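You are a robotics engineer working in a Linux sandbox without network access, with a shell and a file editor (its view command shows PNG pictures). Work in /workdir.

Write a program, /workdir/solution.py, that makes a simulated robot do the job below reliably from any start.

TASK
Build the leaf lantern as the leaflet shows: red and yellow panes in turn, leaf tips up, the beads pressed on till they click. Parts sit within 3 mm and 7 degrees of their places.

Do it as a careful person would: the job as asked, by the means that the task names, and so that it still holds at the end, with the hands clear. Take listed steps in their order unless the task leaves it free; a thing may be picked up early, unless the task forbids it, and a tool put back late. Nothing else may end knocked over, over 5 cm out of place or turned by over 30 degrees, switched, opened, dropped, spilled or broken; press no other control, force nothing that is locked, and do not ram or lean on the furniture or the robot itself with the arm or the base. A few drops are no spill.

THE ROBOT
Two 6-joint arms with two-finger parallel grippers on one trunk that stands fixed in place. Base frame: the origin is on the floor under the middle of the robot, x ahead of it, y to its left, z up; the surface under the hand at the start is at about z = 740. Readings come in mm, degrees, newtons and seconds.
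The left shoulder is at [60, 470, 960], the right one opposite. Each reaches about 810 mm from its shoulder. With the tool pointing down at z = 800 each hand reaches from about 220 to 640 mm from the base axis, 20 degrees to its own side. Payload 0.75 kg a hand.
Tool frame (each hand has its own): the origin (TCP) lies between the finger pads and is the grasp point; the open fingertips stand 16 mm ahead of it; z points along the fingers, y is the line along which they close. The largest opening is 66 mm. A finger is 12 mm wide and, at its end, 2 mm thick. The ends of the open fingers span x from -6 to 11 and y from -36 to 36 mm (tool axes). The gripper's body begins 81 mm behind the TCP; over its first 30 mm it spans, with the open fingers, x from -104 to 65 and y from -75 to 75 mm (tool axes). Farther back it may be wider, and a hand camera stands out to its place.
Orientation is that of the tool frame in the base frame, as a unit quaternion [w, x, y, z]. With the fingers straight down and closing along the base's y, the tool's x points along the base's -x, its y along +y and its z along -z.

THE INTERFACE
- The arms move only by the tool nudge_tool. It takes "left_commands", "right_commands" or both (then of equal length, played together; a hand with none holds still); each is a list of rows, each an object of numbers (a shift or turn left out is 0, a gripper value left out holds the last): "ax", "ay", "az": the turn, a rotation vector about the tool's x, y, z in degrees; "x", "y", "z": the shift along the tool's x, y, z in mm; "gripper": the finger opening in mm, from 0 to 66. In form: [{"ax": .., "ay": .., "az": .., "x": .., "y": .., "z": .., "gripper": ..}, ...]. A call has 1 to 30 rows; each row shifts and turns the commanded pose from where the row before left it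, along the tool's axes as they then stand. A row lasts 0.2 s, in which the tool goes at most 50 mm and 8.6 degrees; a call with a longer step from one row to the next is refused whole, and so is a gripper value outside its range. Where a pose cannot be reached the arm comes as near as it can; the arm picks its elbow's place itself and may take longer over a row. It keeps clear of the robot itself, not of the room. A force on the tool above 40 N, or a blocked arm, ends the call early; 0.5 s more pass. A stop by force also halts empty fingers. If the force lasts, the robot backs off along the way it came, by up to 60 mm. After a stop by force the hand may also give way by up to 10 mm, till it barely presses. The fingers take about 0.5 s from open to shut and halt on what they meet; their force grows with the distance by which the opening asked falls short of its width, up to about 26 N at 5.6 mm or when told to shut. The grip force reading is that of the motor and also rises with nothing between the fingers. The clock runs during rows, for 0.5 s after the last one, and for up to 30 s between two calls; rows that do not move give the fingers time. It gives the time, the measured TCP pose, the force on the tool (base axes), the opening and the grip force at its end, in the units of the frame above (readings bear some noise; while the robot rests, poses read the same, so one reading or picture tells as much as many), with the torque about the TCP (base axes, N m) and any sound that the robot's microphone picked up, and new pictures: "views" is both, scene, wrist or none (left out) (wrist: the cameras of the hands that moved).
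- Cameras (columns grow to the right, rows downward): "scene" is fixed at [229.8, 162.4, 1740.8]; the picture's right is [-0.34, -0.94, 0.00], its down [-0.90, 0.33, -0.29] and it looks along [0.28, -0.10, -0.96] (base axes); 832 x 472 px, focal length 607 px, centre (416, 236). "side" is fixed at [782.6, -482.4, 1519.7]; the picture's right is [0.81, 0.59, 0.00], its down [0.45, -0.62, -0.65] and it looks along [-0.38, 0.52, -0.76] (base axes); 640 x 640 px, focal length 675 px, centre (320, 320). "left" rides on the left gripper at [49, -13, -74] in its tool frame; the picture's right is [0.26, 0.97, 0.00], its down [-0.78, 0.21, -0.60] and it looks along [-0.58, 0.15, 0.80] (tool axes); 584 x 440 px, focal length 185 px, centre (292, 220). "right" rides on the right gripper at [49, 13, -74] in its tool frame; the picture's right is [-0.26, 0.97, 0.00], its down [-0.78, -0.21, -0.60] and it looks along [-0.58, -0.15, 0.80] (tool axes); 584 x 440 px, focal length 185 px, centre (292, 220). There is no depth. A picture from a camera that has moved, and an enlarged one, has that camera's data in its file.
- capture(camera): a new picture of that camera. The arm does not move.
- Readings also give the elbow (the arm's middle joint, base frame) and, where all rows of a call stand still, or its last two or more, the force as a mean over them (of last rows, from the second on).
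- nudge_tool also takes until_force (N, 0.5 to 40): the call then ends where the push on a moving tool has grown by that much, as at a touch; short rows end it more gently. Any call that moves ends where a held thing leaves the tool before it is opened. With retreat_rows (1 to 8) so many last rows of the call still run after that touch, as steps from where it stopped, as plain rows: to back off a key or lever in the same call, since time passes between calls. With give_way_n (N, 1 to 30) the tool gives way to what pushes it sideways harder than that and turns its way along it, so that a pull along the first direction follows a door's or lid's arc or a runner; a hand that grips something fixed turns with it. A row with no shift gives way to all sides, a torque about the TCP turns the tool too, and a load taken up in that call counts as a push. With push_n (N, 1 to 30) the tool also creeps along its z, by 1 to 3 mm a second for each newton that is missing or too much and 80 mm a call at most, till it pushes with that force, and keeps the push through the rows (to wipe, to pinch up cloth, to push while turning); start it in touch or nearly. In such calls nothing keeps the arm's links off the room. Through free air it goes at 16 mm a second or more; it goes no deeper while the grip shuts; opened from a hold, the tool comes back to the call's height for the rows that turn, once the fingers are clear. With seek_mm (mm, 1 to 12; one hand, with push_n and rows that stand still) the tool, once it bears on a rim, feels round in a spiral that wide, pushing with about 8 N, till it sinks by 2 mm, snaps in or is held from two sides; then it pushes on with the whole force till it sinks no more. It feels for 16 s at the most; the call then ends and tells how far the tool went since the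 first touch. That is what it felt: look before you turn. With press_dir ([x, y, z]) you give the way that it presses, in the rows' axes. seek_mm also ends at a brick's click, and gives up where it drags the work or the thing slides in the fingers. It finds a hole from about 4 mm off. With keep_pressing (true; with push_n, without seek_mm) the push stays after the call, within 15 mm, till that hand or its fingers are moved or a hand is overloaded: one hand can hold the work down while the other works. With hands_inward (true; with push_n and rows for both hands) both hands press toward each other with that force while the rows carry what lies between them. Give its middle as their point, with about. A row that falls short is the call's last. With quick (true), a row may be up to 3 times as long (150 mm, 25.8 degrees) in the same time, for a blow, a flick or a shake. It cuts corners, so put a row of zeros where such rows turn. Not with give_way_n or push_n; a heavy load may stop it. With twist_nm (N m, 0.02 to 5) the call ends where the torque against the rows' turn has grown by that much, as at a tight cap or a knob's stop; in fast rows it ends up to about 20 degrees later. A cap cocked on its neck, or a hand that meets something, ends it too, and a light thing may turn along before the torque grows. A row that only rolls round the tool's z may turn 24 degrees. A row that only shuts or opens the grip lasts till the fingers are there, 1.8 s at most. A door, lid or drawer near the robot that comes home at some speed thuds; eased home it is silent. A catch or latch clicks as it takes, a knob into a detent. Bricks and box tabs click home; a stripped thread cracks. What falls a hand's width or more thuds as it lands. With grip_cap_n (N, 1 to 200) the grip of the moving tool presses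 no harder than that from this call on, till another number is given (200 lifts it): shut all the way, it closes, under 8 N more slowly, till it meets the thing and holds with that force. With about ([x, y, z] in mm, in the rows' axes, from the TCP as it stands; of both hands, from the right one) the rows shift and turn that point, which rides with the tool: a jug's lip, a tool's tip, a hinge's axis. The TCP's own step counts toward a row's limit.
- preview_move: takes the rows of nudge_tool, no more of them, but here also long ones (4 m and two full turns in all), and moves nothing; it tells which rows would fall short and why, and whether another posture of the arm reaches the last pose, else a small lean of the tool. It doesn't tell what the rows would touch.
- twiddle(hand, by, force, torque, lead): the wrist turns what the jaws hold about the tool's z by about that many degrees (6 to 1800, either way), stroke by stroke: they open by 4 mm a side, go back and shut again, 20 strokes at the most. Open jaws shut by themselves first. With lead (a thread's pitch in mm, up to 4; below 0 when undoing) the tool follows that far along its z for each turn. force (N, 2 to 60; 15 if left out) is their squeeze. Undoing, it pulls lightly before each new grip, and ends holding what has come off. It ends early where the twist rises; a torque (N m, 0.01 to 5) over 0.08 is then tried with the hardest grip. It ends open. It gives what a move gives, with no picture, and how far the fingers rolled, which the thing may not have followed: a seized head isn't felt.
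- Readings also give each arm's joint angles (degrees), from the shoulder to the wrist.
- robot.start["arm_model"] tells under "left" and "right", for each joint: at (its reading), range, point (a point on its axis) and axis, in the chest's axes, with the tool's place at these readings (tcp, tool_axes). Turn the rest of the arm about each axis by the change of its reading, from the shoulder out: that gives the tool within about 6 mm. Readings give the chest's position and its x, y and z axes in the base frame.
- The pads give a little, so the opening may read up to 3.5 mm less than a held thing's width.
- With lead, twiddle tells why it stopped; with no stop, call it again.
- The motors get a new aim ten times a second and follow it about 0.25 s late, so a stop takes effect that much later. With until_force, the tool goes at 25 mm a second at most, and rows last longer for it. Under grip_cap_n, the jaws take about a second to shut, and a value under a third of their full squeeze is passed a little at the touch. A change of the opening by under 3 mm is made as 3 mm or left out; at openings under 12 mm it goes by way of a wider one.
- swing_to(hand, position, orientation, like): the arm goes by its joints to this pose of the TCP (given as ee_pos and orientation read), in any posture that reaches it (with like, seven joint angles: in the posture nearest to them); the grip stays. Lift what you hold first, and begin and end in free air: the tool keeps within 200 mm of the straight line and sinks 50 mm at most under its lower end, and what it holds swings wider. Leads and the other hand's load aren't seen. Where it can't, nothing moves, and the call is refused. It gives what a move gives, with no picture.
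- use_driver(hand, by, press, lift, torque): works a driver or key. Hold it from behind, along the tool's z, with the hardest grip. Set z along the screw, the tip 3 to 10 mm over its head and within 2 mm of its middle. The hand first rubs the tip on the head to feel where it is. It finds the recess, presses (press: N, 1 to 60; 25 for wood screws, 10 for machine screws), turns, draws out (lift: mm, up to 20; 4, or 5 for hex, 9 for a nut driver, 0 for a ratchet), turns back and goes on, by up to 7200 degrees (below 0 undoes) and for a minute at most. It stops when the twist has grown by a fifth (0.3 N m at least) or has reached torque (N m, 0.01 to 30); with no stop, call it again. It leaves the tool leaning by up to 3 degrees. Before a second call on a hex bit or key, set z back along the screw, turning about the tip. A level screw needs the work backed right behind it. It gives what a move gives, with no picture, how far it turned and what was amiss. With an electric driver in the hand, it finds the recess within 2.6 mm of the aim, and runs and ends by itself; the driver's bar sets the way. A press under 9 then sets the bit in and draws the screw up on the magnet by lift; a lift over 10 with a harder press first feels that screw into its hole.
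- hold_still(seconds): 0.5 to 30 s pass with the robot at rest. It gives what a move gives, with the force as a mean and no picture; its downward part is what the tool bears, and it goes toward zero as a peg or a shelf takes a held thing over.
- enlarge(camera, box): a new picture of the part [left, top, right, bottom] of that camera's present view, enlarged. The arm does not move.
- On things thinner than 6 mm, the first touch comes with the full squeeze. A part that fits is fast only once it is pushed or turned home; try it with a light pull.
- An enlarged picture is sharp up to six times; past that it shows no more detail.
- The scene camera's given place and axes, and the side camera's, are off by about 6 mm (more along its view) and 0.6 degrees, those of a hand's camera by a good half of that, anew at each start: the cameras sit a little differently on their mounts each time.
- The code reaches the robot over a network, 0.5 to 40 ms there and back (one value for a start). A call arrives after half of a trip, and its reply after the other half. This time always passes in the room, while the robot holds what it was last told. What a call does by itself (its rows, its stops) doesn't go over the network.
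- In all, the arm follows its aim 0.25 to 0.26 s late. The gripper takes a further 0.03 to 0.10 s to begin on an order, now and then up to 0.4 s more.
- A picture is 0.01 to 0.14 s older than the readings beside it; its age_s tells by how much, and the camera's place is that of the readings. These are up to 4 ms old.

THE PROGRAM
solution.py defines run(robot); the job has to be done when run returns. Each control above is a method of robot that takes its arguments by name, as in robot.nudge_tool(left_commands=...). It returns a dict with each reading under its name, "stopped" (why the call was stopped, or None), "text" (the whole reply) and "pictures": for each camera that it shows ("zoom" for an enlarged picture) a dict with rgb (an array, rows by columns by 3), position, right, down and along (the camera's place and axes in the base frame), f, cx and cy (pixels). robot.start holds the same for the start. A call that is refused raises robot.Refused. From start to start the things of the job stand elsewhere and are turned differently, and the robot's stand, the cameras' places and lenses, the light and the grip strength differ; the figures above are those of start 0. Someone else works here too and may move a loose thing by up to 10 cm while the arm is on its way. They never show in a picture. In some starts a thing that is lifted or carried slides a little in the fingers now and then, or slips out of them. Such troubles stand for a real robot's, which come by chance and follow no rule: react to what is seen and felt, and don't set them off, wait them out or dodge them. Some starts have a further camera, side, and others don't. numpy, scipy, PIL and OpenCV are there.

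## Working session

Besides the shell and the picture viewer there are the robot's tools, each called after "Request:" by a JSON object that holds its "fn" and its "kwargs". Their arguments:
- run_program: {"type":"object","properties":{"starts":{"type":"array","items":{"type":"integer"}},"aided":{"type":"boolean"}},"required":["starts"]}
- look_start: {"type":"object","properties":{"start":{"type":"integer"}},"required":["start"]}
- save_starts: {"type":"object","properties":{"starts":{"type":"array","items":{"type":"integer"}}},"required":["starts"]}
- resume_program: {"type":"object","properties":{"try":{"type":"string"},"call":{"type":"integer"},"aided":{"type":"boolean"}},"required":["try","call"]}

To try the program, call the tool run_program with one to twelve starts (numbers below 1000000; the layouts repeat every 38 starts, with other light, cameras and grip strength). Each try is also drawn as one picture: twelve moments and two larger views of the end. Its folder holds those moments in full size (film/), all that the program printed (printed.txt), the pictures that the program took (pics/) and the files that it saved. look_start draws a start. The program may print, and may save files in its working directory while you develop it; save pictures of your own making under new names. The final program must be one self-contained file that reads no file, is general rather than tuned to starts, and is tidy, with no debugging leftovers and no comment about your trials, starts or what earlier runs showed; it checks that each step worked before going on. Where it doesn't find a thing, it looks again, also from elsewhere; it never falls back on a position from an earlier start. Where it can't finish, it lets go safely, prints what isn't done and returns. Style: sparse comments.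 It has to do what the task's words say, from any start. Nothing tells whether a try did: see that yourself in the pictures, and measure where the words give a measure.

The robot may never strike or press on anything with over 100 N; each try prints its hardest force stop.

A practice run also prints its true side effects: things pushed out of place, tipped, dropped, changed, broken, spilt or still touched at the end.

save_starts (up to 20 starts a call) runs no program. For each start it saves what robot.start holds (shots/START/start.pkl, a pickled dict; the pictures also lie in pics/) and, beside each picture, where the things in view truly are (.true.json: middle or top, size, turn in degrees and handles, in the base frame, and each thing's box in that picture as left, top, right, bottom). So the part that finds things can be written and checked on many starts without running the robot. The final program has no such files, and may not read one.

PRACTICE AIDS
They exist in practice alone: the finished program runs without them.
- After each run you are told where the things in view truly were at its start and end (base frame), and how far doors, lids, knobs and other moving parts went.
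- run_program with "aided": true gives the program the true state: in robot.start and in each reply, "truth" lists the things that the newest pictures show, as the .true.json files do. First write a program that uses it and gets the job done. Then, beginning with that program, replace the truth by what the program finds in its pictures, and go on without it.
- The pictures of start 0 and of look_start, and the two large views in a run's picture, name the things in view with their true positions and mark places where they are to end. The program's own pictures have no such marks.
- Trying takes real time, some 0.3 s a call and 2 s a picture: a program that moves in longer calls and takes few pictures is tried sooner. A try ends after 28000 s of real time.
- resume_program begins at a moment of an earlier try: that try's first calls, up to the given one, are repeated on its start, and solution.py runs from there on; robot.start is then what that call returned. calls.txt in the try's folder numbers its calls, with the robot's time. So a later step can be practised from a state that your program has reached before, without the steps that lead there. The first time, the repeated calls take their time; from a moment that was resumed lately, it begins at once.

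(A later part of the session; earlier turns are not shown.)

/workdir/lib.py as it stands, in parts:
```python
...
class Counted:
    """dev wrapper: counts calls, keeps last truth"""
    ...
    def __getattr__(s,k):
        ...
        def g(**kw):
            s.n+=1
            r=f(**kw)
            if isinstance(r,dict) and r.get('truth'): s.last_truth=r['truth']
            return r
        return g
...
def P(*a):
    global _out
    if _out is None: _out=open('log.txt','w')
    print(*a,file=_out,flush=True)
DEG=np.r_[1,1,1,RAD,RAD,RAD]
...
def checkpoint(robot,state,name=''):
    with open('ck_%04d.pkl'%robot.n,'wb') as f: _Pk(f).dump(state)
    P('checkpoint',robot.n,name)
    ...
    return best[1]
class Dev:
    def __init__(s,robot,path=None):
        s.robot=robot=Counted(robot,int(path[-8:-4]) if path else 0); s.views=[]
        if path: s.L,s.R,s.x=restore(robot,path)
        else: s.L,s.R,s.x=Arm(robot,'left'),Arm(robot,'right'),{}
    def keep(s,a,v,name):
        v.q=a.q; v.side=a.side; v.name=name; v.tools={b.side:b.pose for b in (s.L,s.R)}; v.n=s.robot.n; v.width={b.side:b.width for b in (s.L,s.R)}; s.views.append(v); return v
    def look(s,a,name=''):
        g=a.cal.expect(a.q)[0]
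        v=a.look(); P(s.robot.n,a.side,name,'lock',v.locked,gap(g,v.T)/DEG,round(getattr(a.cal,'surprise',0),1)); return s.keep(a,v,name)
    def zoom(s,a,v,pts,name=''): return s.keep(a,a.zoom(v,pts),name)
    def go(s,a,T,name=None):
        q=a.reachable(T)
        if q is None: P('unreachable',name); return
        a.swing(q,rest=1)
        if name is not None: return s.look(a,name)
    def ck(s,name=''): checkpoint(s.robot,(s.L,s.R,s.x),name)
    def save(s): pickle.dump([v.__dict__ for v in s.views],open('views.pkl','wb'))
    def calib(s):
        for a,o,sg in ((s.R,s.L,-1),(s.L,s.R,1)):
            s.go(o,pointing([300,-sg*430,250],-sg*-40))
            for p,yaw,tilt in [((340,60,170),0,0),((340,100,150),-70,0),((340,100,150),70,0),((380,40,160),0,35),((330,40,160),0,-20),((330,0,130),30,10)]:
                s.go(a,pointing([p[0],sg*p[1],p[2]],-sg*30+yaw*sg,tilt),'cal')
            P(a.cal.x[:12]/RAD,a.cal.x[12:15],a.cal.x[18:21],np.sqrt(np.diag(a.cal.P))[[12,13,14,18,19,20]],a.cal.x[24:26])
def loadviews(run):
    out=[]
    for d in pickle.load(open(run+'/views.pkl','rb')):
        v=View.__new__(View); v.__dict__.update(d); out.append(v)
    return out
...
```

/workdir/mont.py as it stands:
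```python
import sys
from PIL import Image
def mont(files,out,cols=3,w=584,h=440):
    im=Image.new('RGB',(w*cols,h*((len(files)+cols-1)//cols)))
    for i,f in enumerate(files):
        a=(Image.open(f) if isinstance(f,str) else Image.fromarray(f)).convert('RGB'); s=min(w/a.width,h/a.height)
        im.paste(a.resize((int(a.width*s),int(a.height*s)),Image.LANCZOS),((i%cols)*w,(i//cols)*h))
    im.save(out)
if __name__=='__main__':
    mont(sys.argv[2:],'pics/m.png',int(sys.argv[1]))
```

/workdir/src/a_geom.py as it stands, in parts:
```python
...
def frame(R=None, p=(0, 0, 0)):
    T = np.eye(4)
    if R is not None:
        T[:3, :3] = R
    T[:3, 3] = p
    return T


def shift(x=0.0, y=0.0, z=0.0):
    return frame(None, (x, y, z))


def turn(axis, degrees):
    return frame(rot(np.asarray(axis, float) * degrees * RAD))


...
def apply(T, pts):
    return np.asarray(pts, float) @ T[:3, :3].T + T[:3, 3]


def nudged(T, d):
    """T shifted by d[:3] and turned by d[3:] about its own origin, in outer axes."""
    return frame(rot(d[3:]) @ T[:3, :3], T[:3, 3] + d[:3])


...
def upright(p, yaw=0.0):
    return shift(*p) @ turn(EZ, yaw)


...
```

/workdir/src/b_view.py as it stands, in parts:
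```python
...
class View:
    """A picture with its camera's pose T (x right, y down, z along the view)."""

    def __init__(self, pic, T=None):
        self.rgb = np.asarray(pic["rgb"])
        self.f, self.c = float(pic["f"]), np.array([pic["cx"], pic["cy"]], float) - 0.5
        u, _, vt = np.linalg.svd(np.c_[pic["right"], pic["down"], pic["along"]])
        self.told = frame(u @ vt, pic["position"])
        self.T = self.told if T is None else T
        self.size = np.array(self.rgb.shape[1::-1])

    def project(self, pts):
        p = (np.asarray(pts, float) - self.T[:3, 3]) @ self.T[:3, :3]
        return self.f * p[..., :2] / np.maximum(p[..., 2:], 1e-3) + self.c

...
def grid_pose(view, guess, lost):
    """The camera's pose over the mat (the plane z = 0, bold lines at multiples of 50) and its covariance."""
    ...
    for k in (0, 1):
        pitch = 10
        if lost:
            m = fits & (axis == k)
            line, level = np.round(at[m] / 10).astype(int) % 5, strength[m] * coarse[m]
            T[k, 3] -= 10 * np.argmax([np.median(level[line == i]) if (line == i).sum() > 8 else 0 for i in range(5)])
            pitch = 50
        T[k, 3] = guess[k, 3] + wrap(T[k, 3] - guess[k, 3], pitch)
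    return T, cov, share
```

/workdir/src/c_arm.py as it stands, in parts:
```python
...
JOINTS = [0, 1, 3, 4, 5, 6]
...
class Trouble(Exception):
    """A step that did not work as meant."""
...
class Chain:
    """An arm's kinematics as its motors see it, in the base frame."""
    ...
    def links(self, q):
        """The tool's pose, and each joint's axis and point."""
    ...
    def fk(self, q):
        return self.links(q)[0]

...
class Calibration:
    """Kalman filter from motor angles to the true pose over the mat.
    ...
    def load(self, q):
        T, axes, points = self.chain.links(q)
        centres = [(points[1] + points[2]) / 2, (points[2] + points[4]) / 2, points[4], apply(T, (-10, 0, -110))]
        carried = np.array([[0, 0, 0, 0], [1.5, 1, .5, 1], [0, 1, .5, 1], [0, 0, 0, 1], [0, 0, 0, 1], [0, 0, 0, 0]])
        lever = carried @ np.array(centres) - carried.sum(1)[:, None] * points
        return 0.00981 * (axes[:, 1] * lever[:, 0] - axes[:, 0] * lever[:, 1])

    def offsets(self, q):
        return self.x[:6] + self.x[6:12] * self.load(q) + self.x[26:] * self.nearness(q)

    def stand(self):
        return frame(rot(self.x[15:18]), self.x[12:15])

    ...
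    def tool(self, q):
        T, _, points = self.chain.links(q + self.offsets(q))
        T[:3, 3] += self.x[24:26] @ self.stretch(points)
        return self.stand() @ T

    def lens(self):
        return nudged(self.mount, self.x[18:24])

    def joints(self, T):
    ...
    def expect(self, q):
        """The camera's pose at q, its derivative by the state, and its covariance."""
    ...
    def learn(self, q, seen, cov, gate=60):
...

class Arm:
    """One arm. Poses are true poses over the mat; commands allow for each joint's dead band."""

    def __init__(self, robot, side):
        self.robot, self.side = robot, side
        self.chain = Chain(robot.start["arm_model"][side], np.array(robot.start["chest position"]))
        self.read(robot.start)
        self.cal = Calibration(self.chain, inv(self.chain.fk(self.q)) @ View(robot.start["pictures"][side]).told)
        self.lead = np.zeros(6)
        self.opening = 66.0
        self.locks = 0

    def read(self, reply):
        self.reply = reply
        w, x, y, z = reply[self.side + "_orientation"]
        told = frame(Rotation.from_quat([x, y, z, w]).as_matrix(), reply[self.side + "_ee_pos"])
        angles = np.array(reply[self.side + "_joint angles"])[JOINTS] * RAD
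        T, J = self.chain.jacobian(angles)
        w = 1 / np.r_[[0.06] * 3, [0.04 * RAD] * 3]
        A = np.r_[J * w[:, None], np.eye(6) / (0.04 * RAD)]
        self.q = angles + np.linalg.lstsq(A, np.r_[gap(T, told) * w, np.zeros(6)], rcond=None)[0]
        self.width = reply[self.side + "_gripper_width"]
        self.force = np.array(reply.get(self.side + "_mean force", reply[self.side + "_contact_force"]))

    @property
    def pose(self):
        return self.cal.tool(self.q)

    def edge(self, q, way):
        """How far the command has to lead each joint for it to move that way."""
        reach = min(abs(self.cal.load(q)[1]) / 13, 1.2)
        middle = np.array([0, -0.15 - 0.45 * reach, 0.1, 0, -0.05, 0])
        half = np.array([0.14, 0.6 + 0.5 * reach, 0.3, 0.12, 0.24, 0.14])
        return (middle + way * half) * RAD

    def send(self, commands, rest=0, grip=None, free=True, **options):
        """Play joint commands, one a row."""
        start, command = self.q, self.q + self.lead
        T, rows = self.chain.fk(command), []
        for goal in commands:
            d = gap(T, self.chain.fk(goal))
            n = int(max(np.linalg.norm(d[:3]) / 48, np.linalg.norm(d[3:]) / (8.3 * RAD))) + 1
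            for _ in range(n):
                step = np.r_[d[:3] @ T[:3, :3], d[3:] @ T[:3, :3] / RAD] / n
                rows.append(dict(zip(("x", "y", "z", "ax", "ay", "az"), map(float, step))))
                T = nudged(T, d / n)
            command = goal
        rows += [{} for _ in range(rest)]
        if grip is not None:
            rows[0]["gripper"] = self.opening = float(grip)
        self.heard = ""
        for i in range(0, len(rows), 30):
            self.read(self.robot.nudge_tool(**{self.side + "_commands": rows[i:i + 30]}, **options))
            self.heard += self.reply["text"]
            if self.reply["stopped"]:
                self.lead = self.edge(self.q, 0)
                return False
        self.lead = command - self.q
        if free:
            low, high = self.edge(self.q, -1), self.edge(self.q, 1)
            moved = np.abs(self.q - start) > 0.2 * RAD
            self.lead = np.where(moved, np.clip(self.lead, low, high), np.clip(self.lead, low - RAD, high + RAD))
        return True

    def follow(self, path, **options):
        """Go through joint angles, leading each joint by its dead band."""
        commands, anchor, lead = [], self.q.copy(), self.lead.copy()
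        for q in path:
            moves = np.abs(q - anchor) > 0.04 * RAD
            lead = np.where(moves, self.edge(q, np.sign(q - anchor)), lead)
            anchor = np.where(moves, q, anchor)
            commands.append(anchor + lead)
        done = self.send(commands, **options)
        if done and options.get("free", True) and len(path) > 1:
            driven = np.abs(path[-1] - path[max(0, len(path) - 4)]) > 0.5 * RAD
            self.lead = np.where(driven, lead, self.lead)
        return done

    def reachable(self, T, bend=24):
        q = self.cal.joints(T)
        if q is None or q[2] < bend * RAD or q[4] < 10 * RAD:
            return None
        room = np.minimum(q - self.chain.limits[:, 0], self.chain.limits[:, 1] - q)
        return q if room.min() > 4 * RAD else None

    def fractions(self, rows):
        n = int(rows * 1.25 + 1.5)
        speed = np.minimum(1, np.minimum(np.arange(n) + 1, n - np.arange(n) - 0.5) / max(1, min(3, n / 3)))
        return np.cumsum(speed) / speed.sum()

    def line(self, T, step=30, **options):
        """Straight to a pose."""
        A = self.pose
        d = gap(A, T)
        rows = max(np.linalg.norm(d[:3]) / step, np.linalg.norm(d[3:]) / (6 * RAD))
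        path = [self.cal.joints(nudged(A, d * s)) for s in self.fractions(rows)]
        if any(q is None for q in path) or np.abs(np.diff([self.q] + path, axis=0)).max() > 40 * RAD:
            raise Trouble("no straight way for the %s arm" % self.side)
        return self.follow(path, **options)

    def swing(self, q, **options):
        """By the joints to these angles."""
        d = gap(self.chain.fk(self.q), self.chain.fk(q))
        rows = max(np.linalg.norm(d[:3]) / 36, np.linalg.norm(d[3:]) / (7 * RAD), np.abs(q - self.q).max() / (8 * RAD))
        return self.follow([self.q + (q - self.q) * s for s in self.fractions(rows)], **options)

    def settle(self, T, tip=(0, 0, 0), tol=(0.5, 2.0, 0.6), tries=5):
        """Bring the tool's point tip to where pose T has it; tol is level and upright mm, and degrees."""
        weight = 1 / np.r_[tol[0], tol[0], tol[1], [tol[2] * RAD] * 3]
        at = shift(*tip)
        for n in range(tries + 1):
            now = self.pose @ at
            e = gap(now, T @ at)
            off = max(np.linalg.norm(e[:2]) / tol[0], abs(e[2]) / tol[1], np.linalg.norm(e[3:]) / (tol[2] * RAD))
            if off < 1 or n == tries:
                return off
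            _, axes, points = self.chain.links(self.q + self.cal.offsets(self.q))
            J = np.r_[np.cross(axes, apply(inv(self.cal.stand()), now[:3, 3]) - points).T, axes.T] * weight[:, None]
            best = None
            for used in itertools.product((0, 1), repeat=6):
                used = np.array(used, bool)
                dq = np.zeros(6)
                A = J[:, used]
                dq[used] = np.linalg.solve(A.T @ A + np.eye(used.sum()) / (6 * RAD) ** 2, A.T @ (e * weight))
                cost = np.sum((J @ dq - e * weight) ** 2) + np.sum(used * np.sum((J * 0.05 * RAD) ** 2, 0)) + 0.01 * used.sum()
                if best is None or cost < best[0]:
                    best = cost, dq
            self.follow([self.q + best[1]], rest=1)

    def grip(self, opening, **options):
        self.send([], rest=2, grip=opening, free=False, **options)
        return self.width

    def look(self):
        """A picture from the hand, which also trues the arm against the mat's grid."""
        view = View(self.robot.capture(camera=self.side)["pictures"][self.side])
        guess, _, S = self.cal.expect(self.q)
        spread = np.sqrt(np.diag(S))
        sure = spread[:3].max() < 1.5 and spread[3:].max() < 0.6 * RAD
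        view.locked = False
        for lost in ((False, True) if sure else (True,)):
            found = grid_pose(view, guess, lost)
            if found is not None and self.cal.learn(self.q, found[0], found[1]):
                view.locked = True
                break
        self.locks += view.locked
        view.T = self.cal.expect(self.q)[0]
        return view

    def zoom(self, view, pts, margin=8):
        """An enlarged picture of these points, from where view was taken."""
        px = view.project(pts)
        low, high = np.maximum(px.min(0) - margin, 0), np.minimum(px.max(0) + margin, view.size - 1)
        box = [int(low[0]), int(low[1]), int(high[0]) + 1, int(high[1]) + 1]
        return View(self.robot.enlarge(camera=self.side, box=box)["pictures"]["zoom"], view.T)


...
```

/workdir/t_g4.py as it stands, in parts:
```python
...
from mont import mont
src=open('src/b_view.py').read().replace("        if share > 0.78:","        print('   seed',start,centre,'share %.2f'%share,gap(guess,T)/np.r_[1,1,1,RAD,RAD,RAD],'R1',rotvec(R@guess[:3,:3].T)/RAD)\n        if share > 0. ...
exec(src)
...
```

```bash
cd /workdir && python3 - <<'E'
s=open('src/c_arm.py').read()
head=s[:s.index('class Arm:')]
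new='''class Arm:
    """One arm. Poses are true poses over the mat; commands allow for each joint's dead band."""

    STIFFNESS = np.array([43, 265, 227, 78, 37, 10.4]) * 1000

    def __init__(self, robot, side):
        self.robot, self.side, self.other = robot, side, None
        self.chain = Chain(robot.start["arm_model"][side], np.array(robot.start["chest position"]))
        self.read(robot.start)
        self.cal = Calibration(self.chain, inv(self.chain.fk(self.q)) @ View(robot.start["pictures"][side]).told)
        self.command = self.q.copy()
        self.trim = np.zeros((2, 6))
        self.opening = self.width
        self.locks = 0
        self.heard = ""
        self.thing = self.hold = None

    def read(self, reply):
        w, x, y, z = reply[self.side + "_orientation"]
        self.q = np.array(reply[self.side + "_joint angles"])[JOINTS] * RAD
        self.refine(frame(Rotation.from_quat([x, y, z, w]).as_matrix(), reply[self.side + "_ee_pos"]), 0.04, 0.04)
        self.width = reply[self.side + "_gripper_width"]
        self.force = np.array(reply.get(self.side + "_mean force", reply[self.side + "_contact_force"]))

    def refine(self, told, turn_noise, joint_noise):
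        T, J = self.chain.jacobian(self.q)
        w = 1 / np.r_[[0.06] * 3, [turn_noise * RAD] * 3]
        A = np.r_[J * w[:, None], np.eye(6) / (joint_noise * RAD)]
        self.q = self.q + np.linalg.lstsq(A, np.r_[gap(T, told) * w, np.zeros(6)], rcond=None)[0]

    def take_in(self, reply):
        self.read(reply)
        self.other.read(reply)
        self.heard += reply["text"]
        return not reply["stopped"] and "out of reach" not in reply["text"]

    @property
    def pose(self):
        return self.cal.tool(self.q)

    def edge(self, q, way):
        """How far the command has to lead each joint for it to move that way."""
        reach = min(abs(self.cal.load(q)[1]) / 13, 1.2)
        middle = np.array([0, -0.15 - 0.45 * reach, 0.1, 0, -0.05, 0]) * RAD
        half = np.array([0.14, 0.6 + 0.5 * reach, 0.3, 0.12, 0.24, 0.14]) * RAD
        return middle + way * half + self.trim[0] * (1 - way) / 2 + self.trim[1] * (1 + way) / 2

    def rest(self):
        """Tell the motors to stay where they are, which also makes their command known."""
        self.command = self.q + self.edge(self.q, 0)
        T = self.chain.fk(self.command)
        x, y, z, w = Rotation.from_matrix(T[:3, :3]).as_quat()
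        try:
            self.take_in(self.robot.swing_to(hand=self.side, position=T[:3, 3].tolist(), orientation=[w, x, y, z]))
        except self.robot.Refused:
            self.command = self.q.copy()

    def send(self, commands, pause=0, grip=None, **options):
        """Play joint commands, one a row."""
        T, rows = self.chain.fk(self.command), []
        for self.command in commands:
            d = gap(T, self.chain.fk(self.command))
            n = int(max(np.linalg.norm(d[:3]) / 48, np.linalg.norm(d[3:]) / (8.3 * RAD))) + 1
            for _ in range(n):
                step = np.r_[d[:3] @ T[:3, :3], d[3:] @ T[:3, :3] / RAD] / n
                rows.append(dict(zip(("x", "y", "z", "ax", "ay", "az"), map(float, step))))
                T = nudged(T, d / n)
        rows += [{} for _ in range(pause)]
        if grip is not None:
            rows[0]["gripper"] = self.opening = float(grip)
        for i in range(0, len(rows), 30):
            if not self.take_in(self.robot.nudge_tool(**{self.side + "_commands": rows[i:i + 30]}, **options)):
                self.rest()
                return False
        return True

    def follow(self, path, free=True, **options):
        """Go through joint angles, leading each joint by its dead band; in free air, learn those bands."""
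        commands, anchor, way, run = [], self.q.copy(), np.zeros(6), np.zeros(6)
        for q in path:
            moves = np.abs(q - anchor) > 0.04 * RAD
            run = np.where(moves & (np.sign(q - anchor) != way), 0, run) + moves * np.abs(q - anchor)
            way, anchor = np.where(moves, np.sign(q - anchor), way), np.where(moves, q, anchor)
            commands.append(anchor + self.edge(q, way))
        done = self.send(commands, **options)
        if done and free:
            miss = np.clip(anchor - self.q, -RAD, RAD) * (run > 0.1 * RAD) * np.array([.2, .45, .3, .1, .25, .1])
            self.trim += np.array([miss * (way < 0), miss * (way > 0)])
        return done

    def reachable(self, T, bend=24, wrist=18):
        q = self.cal.joints(T)
        if q is None or q[2] < bend * RAD or q[4] < wrist * RAD:
            return None
        room = np.minimum(q - self.chain.limits[:, 0], self.chain.limits[:, 1] - q)
        return q if room.min() > bend / 3 * RAD else None

    @staticmethod
    def fractions(rows):
        n = int(rows * 1.25 + 1.5)
        speed = np.minimum(1, np.minimum(np.arange(n) + 1, n - np.arange(n) - 0.5) / max(1, min(3, n / 3)))
        return np.cumsum(speed) / speed.sum()

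    def line(self, T, step=25, **options):
        """Straight to a pose."""
        A = self.pose
        d = gap(A, T)
        rows = max(np.linalg.norm(d[:3]) / step, np.linalg.norm(d[3:]) / (5 * RAD))
        path = [self.reachable(nudged(A, d * s), 6, 4) for s in self.fractions(rows)]
        if any(q is None for q in path) or np.abs(np.diff([self.q] + path, axis=0)).max() > 40 * RAD:
            raise Trouble("no straight way for the %s arm" % self.side)
        return self.follow(path, **options)

    def swing(self, *stations, **options):
        """By the joints through these angles."""
        path, at = [], self.q
        for q in stations:
            along = [self.chain.fk(at + (q - at) * s) for s in np.linspace(0, 1, 6)]
            d = np.array([gap(A, B) for A, B in zip(along, along[1:])])
            rows = max(np.linalg.norm(d[:, :3], axis=1).sum() / 36, np.linalg.norm(d[:, 3:], axis=1).sum() / (7 * RAD),
                       np.abs(q - at).max() / (9 * RAD))
            path += [at + (q - at) * s for s in self.fractions(rows)]
            at = q
        return self.follow(path, **options)

    def jacobian(self, point):
        _, axes, points = self.chain.links(self.q + self.cal.offsets(self.q))
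        return np.r_[np.cross(axes, apply(inv(self.cal.stand()), point) - points).T, axes.T]

    def settle(self, T, tip=(0, 0, 0), tol=(0.6, 1.5, 0.8), tries=6):
        """Bring the tool's point tip to where pose T has it; tol is level and upright mm, and degrees."""
        weight = 1 / np.r_[tol[0], tol[0], tol[1], [tol[2] * RAD] * 3]
        at = shift(*tip)
        for n in range(tries + 1):
            now = self.pose @ at
            e = gap(now, T @ at) * weight
            off = max(np.linalg.norm(e[:2]), abs(e[2]), np.linalg.norm(e[3:]))
            if off < 1 + 0.08 * n or n == tries:
                return off
            J = self.jacobian(now[:3, 3]) * weight[:, None]
            best = None
            for used in map(np.array, itertools.product((False, True), repeat=6)):
                dq, A = np.zeros(6), J[:, used]
                dq[used] = np.linalg.solve(A.T @ A + np.eye(used.sum()) / (3 * RAD) ** 2, A.T @ e)
                cost = np.sum((J @ dq - e) ** 2) + np.sum((A * 0.05 * RAD) ** 2) + 0.01 * used.sum()
                if best is None or cost < best[0]:
                    best = cost, dq
            self.follow([self.q + best[1]], pause=1)

    def press(self, q, point, force, rows=2, **options):
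        """From joint angles q, bear on a point with a force through the joints' springs."""
        goal = q + self.edge(q, 0) + self.jacobian(point)[:3].T @ force / self.STIFFNESS
        return self.send([self.command + (goal - self.command) * (i + 1) / rows for i in range(rows)], **options)

    def grip(self, opening, **options):
        self.send([], pause=2, grip=opening, **options)
        return self.width

    def picture(self, pic):
        view = View(pic)
        self.refine(view.told @ inv(self.cal.mount), 0.01, 0.5)
        view.arm, view.q, view.T = self, self.q, self.pose @ self.cal.lens()
        return view

    def capture(self):
        return self.picture(self.robot.capture(camera=self.side)["pictures"][self.side])

    def enlarge(self, view, pts, margin=8):
        """An enlarged picture of these points, or None if view doesn't hold them."""
        px = view.project(pts)
        low, high = np.maximum(px.min(0) - margin, 0), np.minimum(px.max(0) + margin, view.size - 1)
        if (high - low).min() < 12 or ((high - low) / view.size).max() > 0.75:
            return None
        box = [int(low[0]), int(low[1]), int(high[0]) + 1, int(high[1]) + 1]
        return self.picture(self.robot.enlarge(camera=self.side, box=box)["pictures"]["zoom"])

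    def true_up(self, view):
        """Learn from the mat's grid in a picture where the arm truly is."""
        guess, _, S = self.cal.expect(view.q)
        spread = np.sqrt(np.diag(S))
        sure = spread[:3].max() < 1.5 and spread[3:].max() < 0.6 * RAD
        for lost in (False, True)[not sure:]:
            found = grid_pose(view, guess, lost)
            if found is not None and self.cal.learn(view.q, *found):
                self.locks += 1
                return True
        return False


def pointing(p, yaw=0.0, tilt=0.0):
    """The tool at p, fingers down, then tilted so that they point toward the heading yaw."""
    return upright(p, yaw) @ frame(np.diag([-1.0, 1, -1])) @ turn(EY, -tilt)
'''
open('src/c_arm.py','w').write(head+new)
s=open('src/b_view.py').read()
s=s.replace("    return T, cov, share\n","    return T, cov\n")
s=s.replace("""        self.T = self.told if T is None else T
""","""        self.T = self.told
""").replace("def __init__(self, pic, T=None):","def __init__(self, pic):")
open('src/b_view.py','w').write(s)
s=open('lib.py').read()
s=s[:s.index('class Dev:')]+s[s.index('def loadviews'):]
s=s.replace("    if isinstance(r,dict) and r.get('truth'): s.last_truth=r['truth']\n","    if isinstance(r,dict) and r.get('truth'): s.last_truth=r['truth']\n")
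open('lib.py','w').write(s)
E
cat > solution.py <<'E'
import sys; sys.path.insert(0,'/workdir')
from lib import *
def run(robot):
    robot=Counted(robot); L,R=Arm(robot,'left'),Arm(robot,'right'); L.other,R.other=R,L; views=[]
    truth=list(robot.start['truth'])
    L.rest(); R.rest()
    for a,sg in ((L,1),(R,-1)):
        a.other.swing(a.other.reachable(pointing([280,-sg*430,250],sg*20)))
        for x,y,z,yaw,tilt in [(330,130,175,-20,0),(330,130,170,-95,0),(350,150,170,50,0),(440,50,175,-25,25),(290,270,170,0,-20),(450,240,175,-10,15),(330,400,170,-20,-10),(470,400,175,-20,10)]:
            T=pointing([x,sg*y,z],sg*yaw,tilt); q=a.reachable(T)
            if q is None: P('no',x,y); continue
            a.swing(q,pause=1); e=gap(T,a.pose)/DEG; v=a.capture(); t=time.time(); g=v.T
            ok=a.true_up(v); v.T=a.cal.tool(v.q)@a.cal.lens(); P(a.side,ok,'move err',e,'cal',gap(g,v.T)/DEG,round(time.time()-t,2)); v.side=a.side; v.width=a.width; v.tool=a.cal.tool(v.q); v.ok=ok; del v.arm; views.append(v)
            truth+=robot.last_truth
        P(a.trim/RAD,a.cal.x[12:15],a.cal.x[18:21],np.sqrt(np.diag(a.cal.P))[[18,19,20]])
    checkpoint(robot,(L,R,truth))
    pickle.dump([v.__dict__ for v in views],open('views.pkl','wb'))
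E
```

```text
(no output)
```

Request:
{"fn": "run_program", "kwargs": {"starts": [4,7,8,11,15,16], "aided": true}}

```text
start 4: the program ran to its end; ended at 59 s after 36 calls; force stops 0; side effects: none; picture: runs/016_start4/film.png
truly, at the start (base frame, mm): lantern base middle [482.0, 90.0, 763.0], turned -90.0 degrees; electric tea light middle [312.0, 194.0, 768.0], turned -86.0 degrees; grooved post middle [492.0, 370.0, 809.0], turned -90.0 degrees; grooved post middle [492.0, 315.0, 809.0], turned -90.0 degrees; grooved post middle [492.0, 260.0, 809.0], turned -90.0 degrees; grooved post middle [572.0, 370.0, 809.0], turned -90.0 degrees; grooved post middle [572.0, 315.0, 809.0], turned -90.0 degrees; grooved post middle [572.0, 260.0, 809.0], turned -90.0 degrees; red leaf pane middle [463.0, -55.0, 793.0], turned -90.0 degrees; yellow leaf pane middle [568.0, -55.0, 793.0], turned -90.0 degrees; red leaf pane middle [463.0, -140.0, 793.0], turned -90.0 degrees; yellow leaf pane middle [568.0, -140.0, 793.0], turned -90.0 degrees; red leaf pane middle [463.0, -225.0, 793.0], turned -90.0 degrees; yellow leaf pane middle [568.0, -225.0, 793.0], turned -90.0 degrees; lantern roof middle [377.0, 310.0, 764.0], turned -90.0 degrees; wooden bead middle [358.0, -69.0, 757.0], turned 126.0 degrees
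truly, at the end (base frame, mm): lantern base middle [482.0, 90.0, 763.0], turned -90.0 degrees; electric tea light middle [312.0, 194.0, 768.0], turned -86.0 degrees; grooved post middle [492.0, 370.0, 809.0], turned -90.0 degrees; grooved post middle [492.0, 315.0, 809.0], turned -90.0 degrees; grooved post middle [492.0, 260.0, 809.0], turned -90.0 degrees; grooved post middle [572.0, 370.0, 809.0], turned -90.0 degrees; grooved post middle [572.0, 315.0, 809.0], turned -90.0 degrees; grooved post middle [572.0, 260.0, 809.0], turned -90.0 degrees; red leaf pane middle [463.0, -55.0, 793.0], turned -90.0 degrees; yellow leaf pane middle [568.0, -55.0, 793.0], turned -90.0 degrees; red leaf pane middle [463.0, -140.0, 793.0], turned -90.0 degrees; yellow leaf pane middle [568.0, -140.0, 793.0], turned -90.0 degrees; red leaf pane middle [463.0, -225.0, 793.0], turned -90.0 degrees; yellow leaf pane middle [568.0, -225.0, 793.0], turned -90.0 degrees; lantern roof middle [377.0, 310.0, 764.0], turned -90.0 degrees; wooden bead middle [358.0, -69.0, 757.0], turned 126.0 degrees

start 7: the program ran to its end; ended at 58 s after 36 calls; force stops 0; side effects: none; picture: runs/016_start7/film.png
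truly, at the start (base frame, mm): lantern base middle [482.0, 90.0, 763.0], turned -90.0 degrees; electric tea light middle [341.0, 177.0, 768.0], turned -138.0 degrees; grooved post middle [492.0, 370.0, 809.0], turned -90.0 degrees; grooved post middle [492.0, 315.0, 809.0], turned -90.0 degrees; grooved post middle [492.0, 260.0, 809.0], turned -90.0 degrees; grooved post middle [572.0, 370.0, 809.0], turned -90.0 degrees; grooved post middle [572.0, 315.0, 809.0], turned -90.0 degrees; grooved post middle [572.0, 260.0, 809.0], turned -90.0 degrees; red leaf pane middle [463.0, -55.0, 793.0], turned -90.0 degrees; yellow leaf pane middle [568.0, -55.0, 793.0], turned -90.0 degrees; red leaf pane middle [463.0, -140.0, 793.0], turned -90.0 degrees; yellow leaf pane middle [568.0, -140.0, 793.0], turned -90.0 degrees; red leaf pane middle [463.0, -225.0, 793.0], turned -90.0 degrees; yellow leaf pane middle [568.0, -225.0, 793.0], turned -90.0 degrees; lantern roof middle [330.0, 343.0, 764.0], turned -89.0 degrees; wooden bead middle [323.0, -315.0, 748.0], turned 18.0 degrees
truly, at the end (base frame, mm): lantern base middle [482.0, 90.0, 763.0], turned -90.0 degrees; electric tea light middle [341.0, 177.0, 768.0], turned -138.0 degrees; grooved post middle [492.0, 370.0, 809.0], turned -90.0 degrees; grooved post middle [492.0, 315.0, 809.0], turned -90.0 degrees; grooved post middle [492.0, 260.0, 809.0], turned -90.0 degrees; grooved post middle [572.0, 370.0, 809.0], turned -90.0 degrees; grooved post middle [572.0, 315.0, 809.0], turned -90.0 degrees; grooved post middle [572.0, 260.0, 809.0], turned -90.0 degrees; red leaf pane middle [463.0, -55.0, 793.0], turned -90.0 degrees; yellow leaf pane middle [568.0, -55.0, 793.0], turned -90.0 degrees; red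 leaf pane middle [463.0, -140.0, 793.0], turned -90.0 degrees; yellow leaf pane middle [568.0, -140.0, 793.0], turned -90.0 degrees; red leaf pane middle [463.0, -225.0, 793.0], turned -90.0 degrees; yellow leaf pane middle [568.0, -225.0, 793.0], turned -90.0 degrees; lantern roof middle [330.0, 343.0, 764.0], turned -89.0 degrees; wooden bead middle [323.0, -315.0, 748.0], turned 18.0 degrees

start 8: the program ran to its end; ended at 59 s after 36 calls; force stops 0; side effects: none; picture: runs/016_start8/film.png
truly, at the start (base frame, mm): lantern base middle [532.0, -10.0, 763.0], turned -90.0 degrees; electric tea light middle [388.0, -106.0, 768.0], turned -16.0 degrees; grooved post middle [542.0, 270.0, 809.0], turned -90.0 degrees; grooved post middle [542.0, 215.0, 809.0], turned -90.0 degrees; grooved post middle [542.0, 160.0, 809.0], turned -90.0 degrees; grooved post middle [622.0, 270.0, 809.0], turned -90.0 degrees; grooved post middle [622.0, 215.0, 809.0], turned -90.0 degrees; grooved post middle [622.0, 160.0, 809.0], turned -90.0 degrees; red leaf pane middle [513.0, -155.0, 793.0], turned -90.0 degrees; yellow leaf pane middle [618.0, -155.0, 793.0], turned -90.0 degrees; red leaf pane middle [513.0, -240.0, 793.0], turned -90.0 degrees; yellow leaf pane middle [618.0, -240.0, 793.0], turned -90.0 degrees; red leaf pane middle [513.0, -325.0, 793.0], turned -90.0 degrees; yellow leaf pane middle [618.0, -325.0, 793.0], turned -90.0 degrees; lantern roof middle [397.0, 226.0, 764.0], turned -18.0 degrees; wooden bead middle [589.0, -228.0, 757.0], turned 91.0 degrees
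truly, at the end (base frame, mm): lantern base middle [532.0, -10.0, 763.0], turned -90.0 degrees; electric tea light middle [388.0, -106.0, 768.0], turned -16.0 degrees; grooved post middle [542.0, 270.0, 809.0], turned -90.0 degrees; grooved post middle [542.0, 215.0, 809.0], turned -90.0 degrees; grooved post middle [542.0, 160.0, 809.0], turned -90.0 degrees; grooved post middle [622.0, 270.0, 809.0], turned -90.0 degrees; grooved post middle [622.0, 215.0, 809.0], turned -90.0 degrees; grooved post middle [622.0, 160.0, 809.0], turned -90.0 degrees; red leaf pane middle [513.0, -155.0, 793.0], turned -90.0 degrees; yellow leaf pane middle [618.0, -155.0, 793.0], turned -90.0 degrees; red leaf pane middle [513.0, -240.0, 793.0], turned -90.0 degrees; yellow leaf pane middle [618.0, -240.0, 793.0], turned -90.0 degrees; red leaf pane middle [513.0, -325.0, 793.0], turned -90.0 degrees; yellow leaf pane middle [618.0, -325.0, 793.0], turned -90.0 degrees; lantern roof middle [397.0, 226.0, 764.0], turned -18.0 degrees; wooden bead middle [589.0, -228.0, 757.0], turned 91.0 degrees

start 11: the program ran to its end; ended at 59 s after 36 calls; force stops 0; side effects: none; picture: runs/016_start11/film.png
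truly, at the start (base frame, mm): lantern base middle [482.0, 90.0, 763.0], turned -90.0 degrees; electric tea light middle [313.0, 61.0, 768.0], turned -109.0 degrees; grooved post middle [492.0, 370.0, 809.0], turned -90.0 degrees; grooved post middle [492.0, 315.0, 809.0], turned -90.0 degrees; grooved post middle [492.0, 260.0, 809.0], turned -90.0 degrees; grooved post middle [572.0, 370.0, 809.0], turned -90.0 degrees; grooved post middle [572.0, 315.0, 809.0], turned -90.0 degrees; grooved post middle [572.0, 260.0, 809.0], turned -90.0 degrees; red leaf pane middle [463.0, -55.0, 793.0], turned -90.0 degrees; yellow leaf pane middle [568.0, -55.0, 793.0], turned -90.0 degrees; red leaf pane middle [463.0, -140.0, 793.0], turned -90.0 degrees; yellow leaf pane middle [568.0, -140.0, 793.0], turned -90.0 degrees; red leaf pane middle [463.0, -225.0, 793.0], turned -90.0 degrees; yellow leaf pane middle [568.0, -225.0, 793.0], turned -90.0 degrees; lantern roof middle [337.0, 263.0, 764.0], turned 177.0 degrees; wooden bead middle [259.0, -150.0, 748.0], turned -15.0 degrees
truly, at the end (base frame, mm): lantern base middle [482.0, 90.0, 763.0], turned -90.0 degrees; electric tea light middle [313.0, 61.0, 768.0], turned -109.0 degrees; grooved post middle [492.0, 370.0, 809.0], turned -90.0 degrees; grooved post middle [492.0, 315.0, 809.0], turned -90.0 degrees; grooved post middle [492.0, 260.0, 809.0], turned -90.0 degrees; grooved post middle [572.0, 370.0, 809.0], turned -90.0 degrees; grooved post middle [572.0, 315.0, 809.0], turned -90.0 degrees; grooved post middle [572.0, 260.0, 809.0], turned -90.0 degrees; red leaf pane middle [463.0, -55.0, 793.0], turned -90.0 degrees; yellow leaf pane middle [568.0, -55.0, 793.0], turned -90.0 degrees; red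 leaf pane middle [463.0, -140.0, 793.0], turned -90.0 degrees; yellow leaf pane middle [568.0, -140.0, 793.0], turned -90.0 degrees; red leaf pane middle [463.0, -225.0, 793.0], turned -90.0 degrees; yellow leaf pane middle [568.0, -225.0, 793.0], turned -90.0 degrees; lantern roof middle [337.0, 263.0, 764.0], turned 177.0 degrees; wooden bead middle [259.0, -150.0, 748.0], turned -15.0 degrees

start 15: the program ran to its end; ended at 59 s after 36 calls; force stops 0; side effects: none; picture: runs/016_start15/film.png
truly, at the start (base frame, mm): lantern base middle [482.0, 190.0, 763.0], turned -90.0 degrees; electric tea light middle [334.0, 115.0, 768.0], turned 98.0 degrees; grooved post middle [492.0, 470.0, 809.0], turned -90.0 degrees; grooved post middle [492.0, 415.0, 809.0], turned -90.0 degrees; grooved post middle [492.0, 360.0, 809.0], turned -90.0 degrees; grooved post middle [572.0, 470.0, 809.0], turned -90.0 degrees; grooved post middle [572.0, 415.0, 809.0], turned -90.0 degrees; grooved post middle [572.0, 360.0, 809.0], turned -90.0 degrees; red leaf pane middle [463.0, 45.0, 793.0], turned -90.0 degrees; yellow leaf pane middle [568.0, 45.0, 793.0], turned -90.0 degrees; red leaf pane middle [463.0, -40.0, 793.0], turned -90.0 degrees; yellow leaf pane middle [568.0, -40.0, 793.0], turned -90.0 degrees; red leaf pane middle [463.0, -125.0, 793.0], turned -90.0 degrees; yellow leaf pane middle [568.0, -125.0, 793.0], turned -90.0 degrees; lantern roof middle [377.0, 410.0, 764.0], turned -90.0 degrees; wooden bead middle [430.0, -130.0, 757.0], turned 82.0 degrees
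truly, at the end (base frame, mm): lantern base middle [482.0, 190.0, 763.0], turned -90.0 degrees; electric tea light middle [334.0, 115.0, 768.0], turned 98.0 degrees; grooved post middle [492.0, 470.0, 809.0], turned -90.0 degrees; grooved post middle [492.0, 415.0, 809.0], turned -90.0 degrees; grooved post middle [492.0, 360.0, 809.0], turned -90.0 degrees; grooved post middle [572.0, 470.0, 809.0], turned -90.0 degrees; grooved post middle [572.0, 415.0, 809.0], turned -90.0 degrees; grooved post middle [572.0, 360.0, 809.0], turned -90.0 degrees; red leaf pane middle [463.0, 45.0, 793.0], turned -90.0 degrees; yellow leaf pane middle [568.0, 45.0, 793.0], turned -90.0 degrees; red leaf pane middle [463.0, -40.0, 793.0], turned -90.0 degrees; yellow leaf pane middle [568.0, -40.0, 793.0], turned -90.0 degrees; red leaf pane middle [463.0, -125.0, 793.0], turned -90.0 degrees; yellow leaf pane middle [568.0, -125.0, 793.0], turned -90.0 degrees; lantern roof middle [377.0, 410.0, 764.0], turned -90.0 degrees; wooden bead middle [430.0, -130.0, 757.0], turned 82.0 degrees

start 16: the program ran to its end; ended at 58 s after 36 calls; force stops 0; side effects: none; picture: runs/016_start16/film.png
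truly, at the start (base frame, mm): lantern base middle [532.0, 40.0, 763.0], turned -90.0 degrees; electric tea light middle [547.0, 163.0, 768.0], turned -98.0 degrees; grooved post middle [542.0, 320.0, 809.0], turned -90.0 degrees; grooved post middle [542.0, 265.0, 809.0], turned -90.0 degrees; grooved post middle [542.0, 210.0, 809.0], turned -90.0 degrees; grooved post middle [622.0, 320.0, 809.0], turned -90.0 degrees; grooved post middle [622.0, 265.0, 809.0], turned -90.0 degrees; grooved post middle [622.0, 210.0, 809.0], turned -90.0 degrees; red leaf pane middle [513.0, -105.0, 793.0], turned -90.0 degrees; yellow leaf pane middle [618.0, -105.0, 793.0], turned -90.0 degrees; red leaf pane middle [513.0, -190.0, 793.0], turned -90.0 degrees; yellow leaf pane middle [618.0, -190.0, 793.0], turned -90.0 degrees; red leaf pane middle [513.0, -275.0, 793.0], turned -90.0 degrees; yellow leaf pane middle [618.0, -275.0, 793.0], turned -90.0 degrees; lantern roof middle [427.0, 260.0, 764.0], turned -90.0 degrees; wooden bead middle [349.0, -144.0, 757.0], turned 58.0 degrees
truly, at the end (base frame, mm): lantern base middle [532.0, 40.0, 763.0], turned -90.0 degrees; electric tea light middle [547.0, 163.0, 768.0], turned -98.0 degrees; grooved post middle [542.0, 320.0, 809.0], turned -90.0 degrees; grooved post middle [542.0, 265.0, 809.0], turned -90.0 degrees; grooved post middle [542.0, 210.0, 809.0], turned -90.0 degrees; grooved post middle [622.0, 320.0, 809.0], turned -90.0 degrees; grooved post middle [622.0, 265.0, 809.0], turned -90.0 degrees; grooved post middle [622.0, 210.0, 809.0], turned -90.0 degrees; red leaf pane middle [513.0, -105.0, 793.0], turned -90.0 degrees; yellow leaf pane middle [618.0, -105.0, 793.0], turned -90.0 degrees; red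 leaf pane middle [513.0, -190.0, 793.0], turned -90.0 degrees; yellow leaf pane middle [618.0, -190.0, 793.0], turned -90.0 degrees; red leaf pane middle [513.0, -275.0, 793.0], turned -90.0 degrees; yellow leaf pane middle [618.0, -275.0, 793.0], turned -90.0 degrees; lantern roof middle [427.0, 260.0, 764.0], turned -90.0 degrees; wooden bead middle [349.0, -144.0, 757.0], turned 58.0 degrees
```

```bash
cd /workdir && cat runs/016_start8/log.txt; grep -c False runs/016_*/log.txt; grep -h '^no' runs/016_*/log.txt | sort | uniq -c; python3 - <<'E'
from lib import *
from mont import mont
ims=[]
for s in (4,7,8,11,15,16):
    V=loadviews('runs/016_start%d'%s); ims+= [V[5].rgb,V[-4].rgb]
mont(ims,'pics/m.png',4,480,362)
E
```

```text
left False move err [-1.21  2.56 -7.51  1.07  0.75 -0.09] cal [0. 0. 0. 0. 0. 0.] 0.12
left True move err [-1.79  0.89 -3.81  0.35  0.19 -0.31] cal [-16.55   6.04  -4.77  -2.32  -1.73  -2.09] 0.17
left True move err [-2.17  1.91 -7.84  1.09  0.75 -0.13] cal [-0.36  1.81  0.48 -0.31  0.06 -0.01] 0.09
left True move err [-1.63  1.59 -5.94  0.56  0.74  0.2 ] cal [-1.01 -0.59 -0.97 -0.08  0.02  0.04] 0.12
left False move err [ 0.95  1.7   0.94 -0.   -0.17  0.01] cal [0. 0. 0. 0. 0. 0.] 0.16
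left True move err [-1.2   2.19 -2.84  0.22  0.43  0.29] cal [-0.77 -0.05 -1.04  0.09  0.1  -0.03] 0.04
left True move err [-1.43 -0.12  1.46 -0.13 -0.06  0.02] cal [-0.66  0.81  0.07  0.05  0.13  0.03] 0.03
left True move err [-1.94 -0.44 -1.09  0.03  0.25  0.29] cal [-0.61 -0.05 -0.89  0.05  0.14 -0.05] 0.03
[[ 0.05 -0.16 -0.37 -0.02 -0.06 -0.02]
 [ 0.   -0.55 -0.3   0.01 -0.1  -0.  ]] [ -19.25   11.24 -748.88] [-0.09 -0.27  0.65] [0.55 0.5  1.63]
right True move err [-2.83 -2.63 -9.28 -1.22  0.77 -0.09] cal [-7.18 11.06  1.56 -0.54  1.57 -6.5 ] 0.09
right True move err [-0.52 -2.86 -7.68 -0.79  0.46 -0.02] cal [ 0.47  2.87 -0.66  0.43 -0.16 -0.01] 0.09
right True move err [-1.78 -2.76 -4.56 -0.81  0.34 -0.21] cal [-0.21 -1.56 -0.06  0.21  0.   -0.01] 0.09
right True move err [-2.4  -3.13 -9.36 -0.7   0.52 -0.07] cal [-1.7  -0.17  0.07  0.15  0.   -0.02] 0.11
right True move err [ 1.59 -0.62 -0.97  0.02 -0.24  0.07] cal [-0.22  0.47 -0.37 -0.07  0.06  0.06] 0.03
right True move err [-0.36 -1.87 -1.81 -0.32  0.35  0.12] cal [-0.35  0.24  0.04 -0.11  0.07 -0.02] 0.03
right True move err [ 1.57 -0.76  1.13  0.03 -0.26 -0.04] cal [-0.65 -0.58  0.16 -0.03  0.08  0.05] 0.03
right True move err [-1.97 -0.84 -2.27 -0.03  0.36  0.23] cal [-0.16  0.28 -0.17 -0.03  0.1   0.  ] 0.03
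[[ 0.08 -0.52 -0.62  0.07  0.16  0.03]
 [-0.04 -0.6  -0.27  0.01  0.07 -0.07]] [  -6.18    8.31 -746.67] [-1.23 -1.88 -2.7 ] [0.47 0.49 1.3 ]
checkpoint 36 
runs/016_start11/log.txt:0
runs/016_start15/log.txt:2
runs/016_start16/log.txt:1
runs/016_start4/log.txt:0
runs/016_start7/log.txt:0
runs/016_start8/log.txt:2
```

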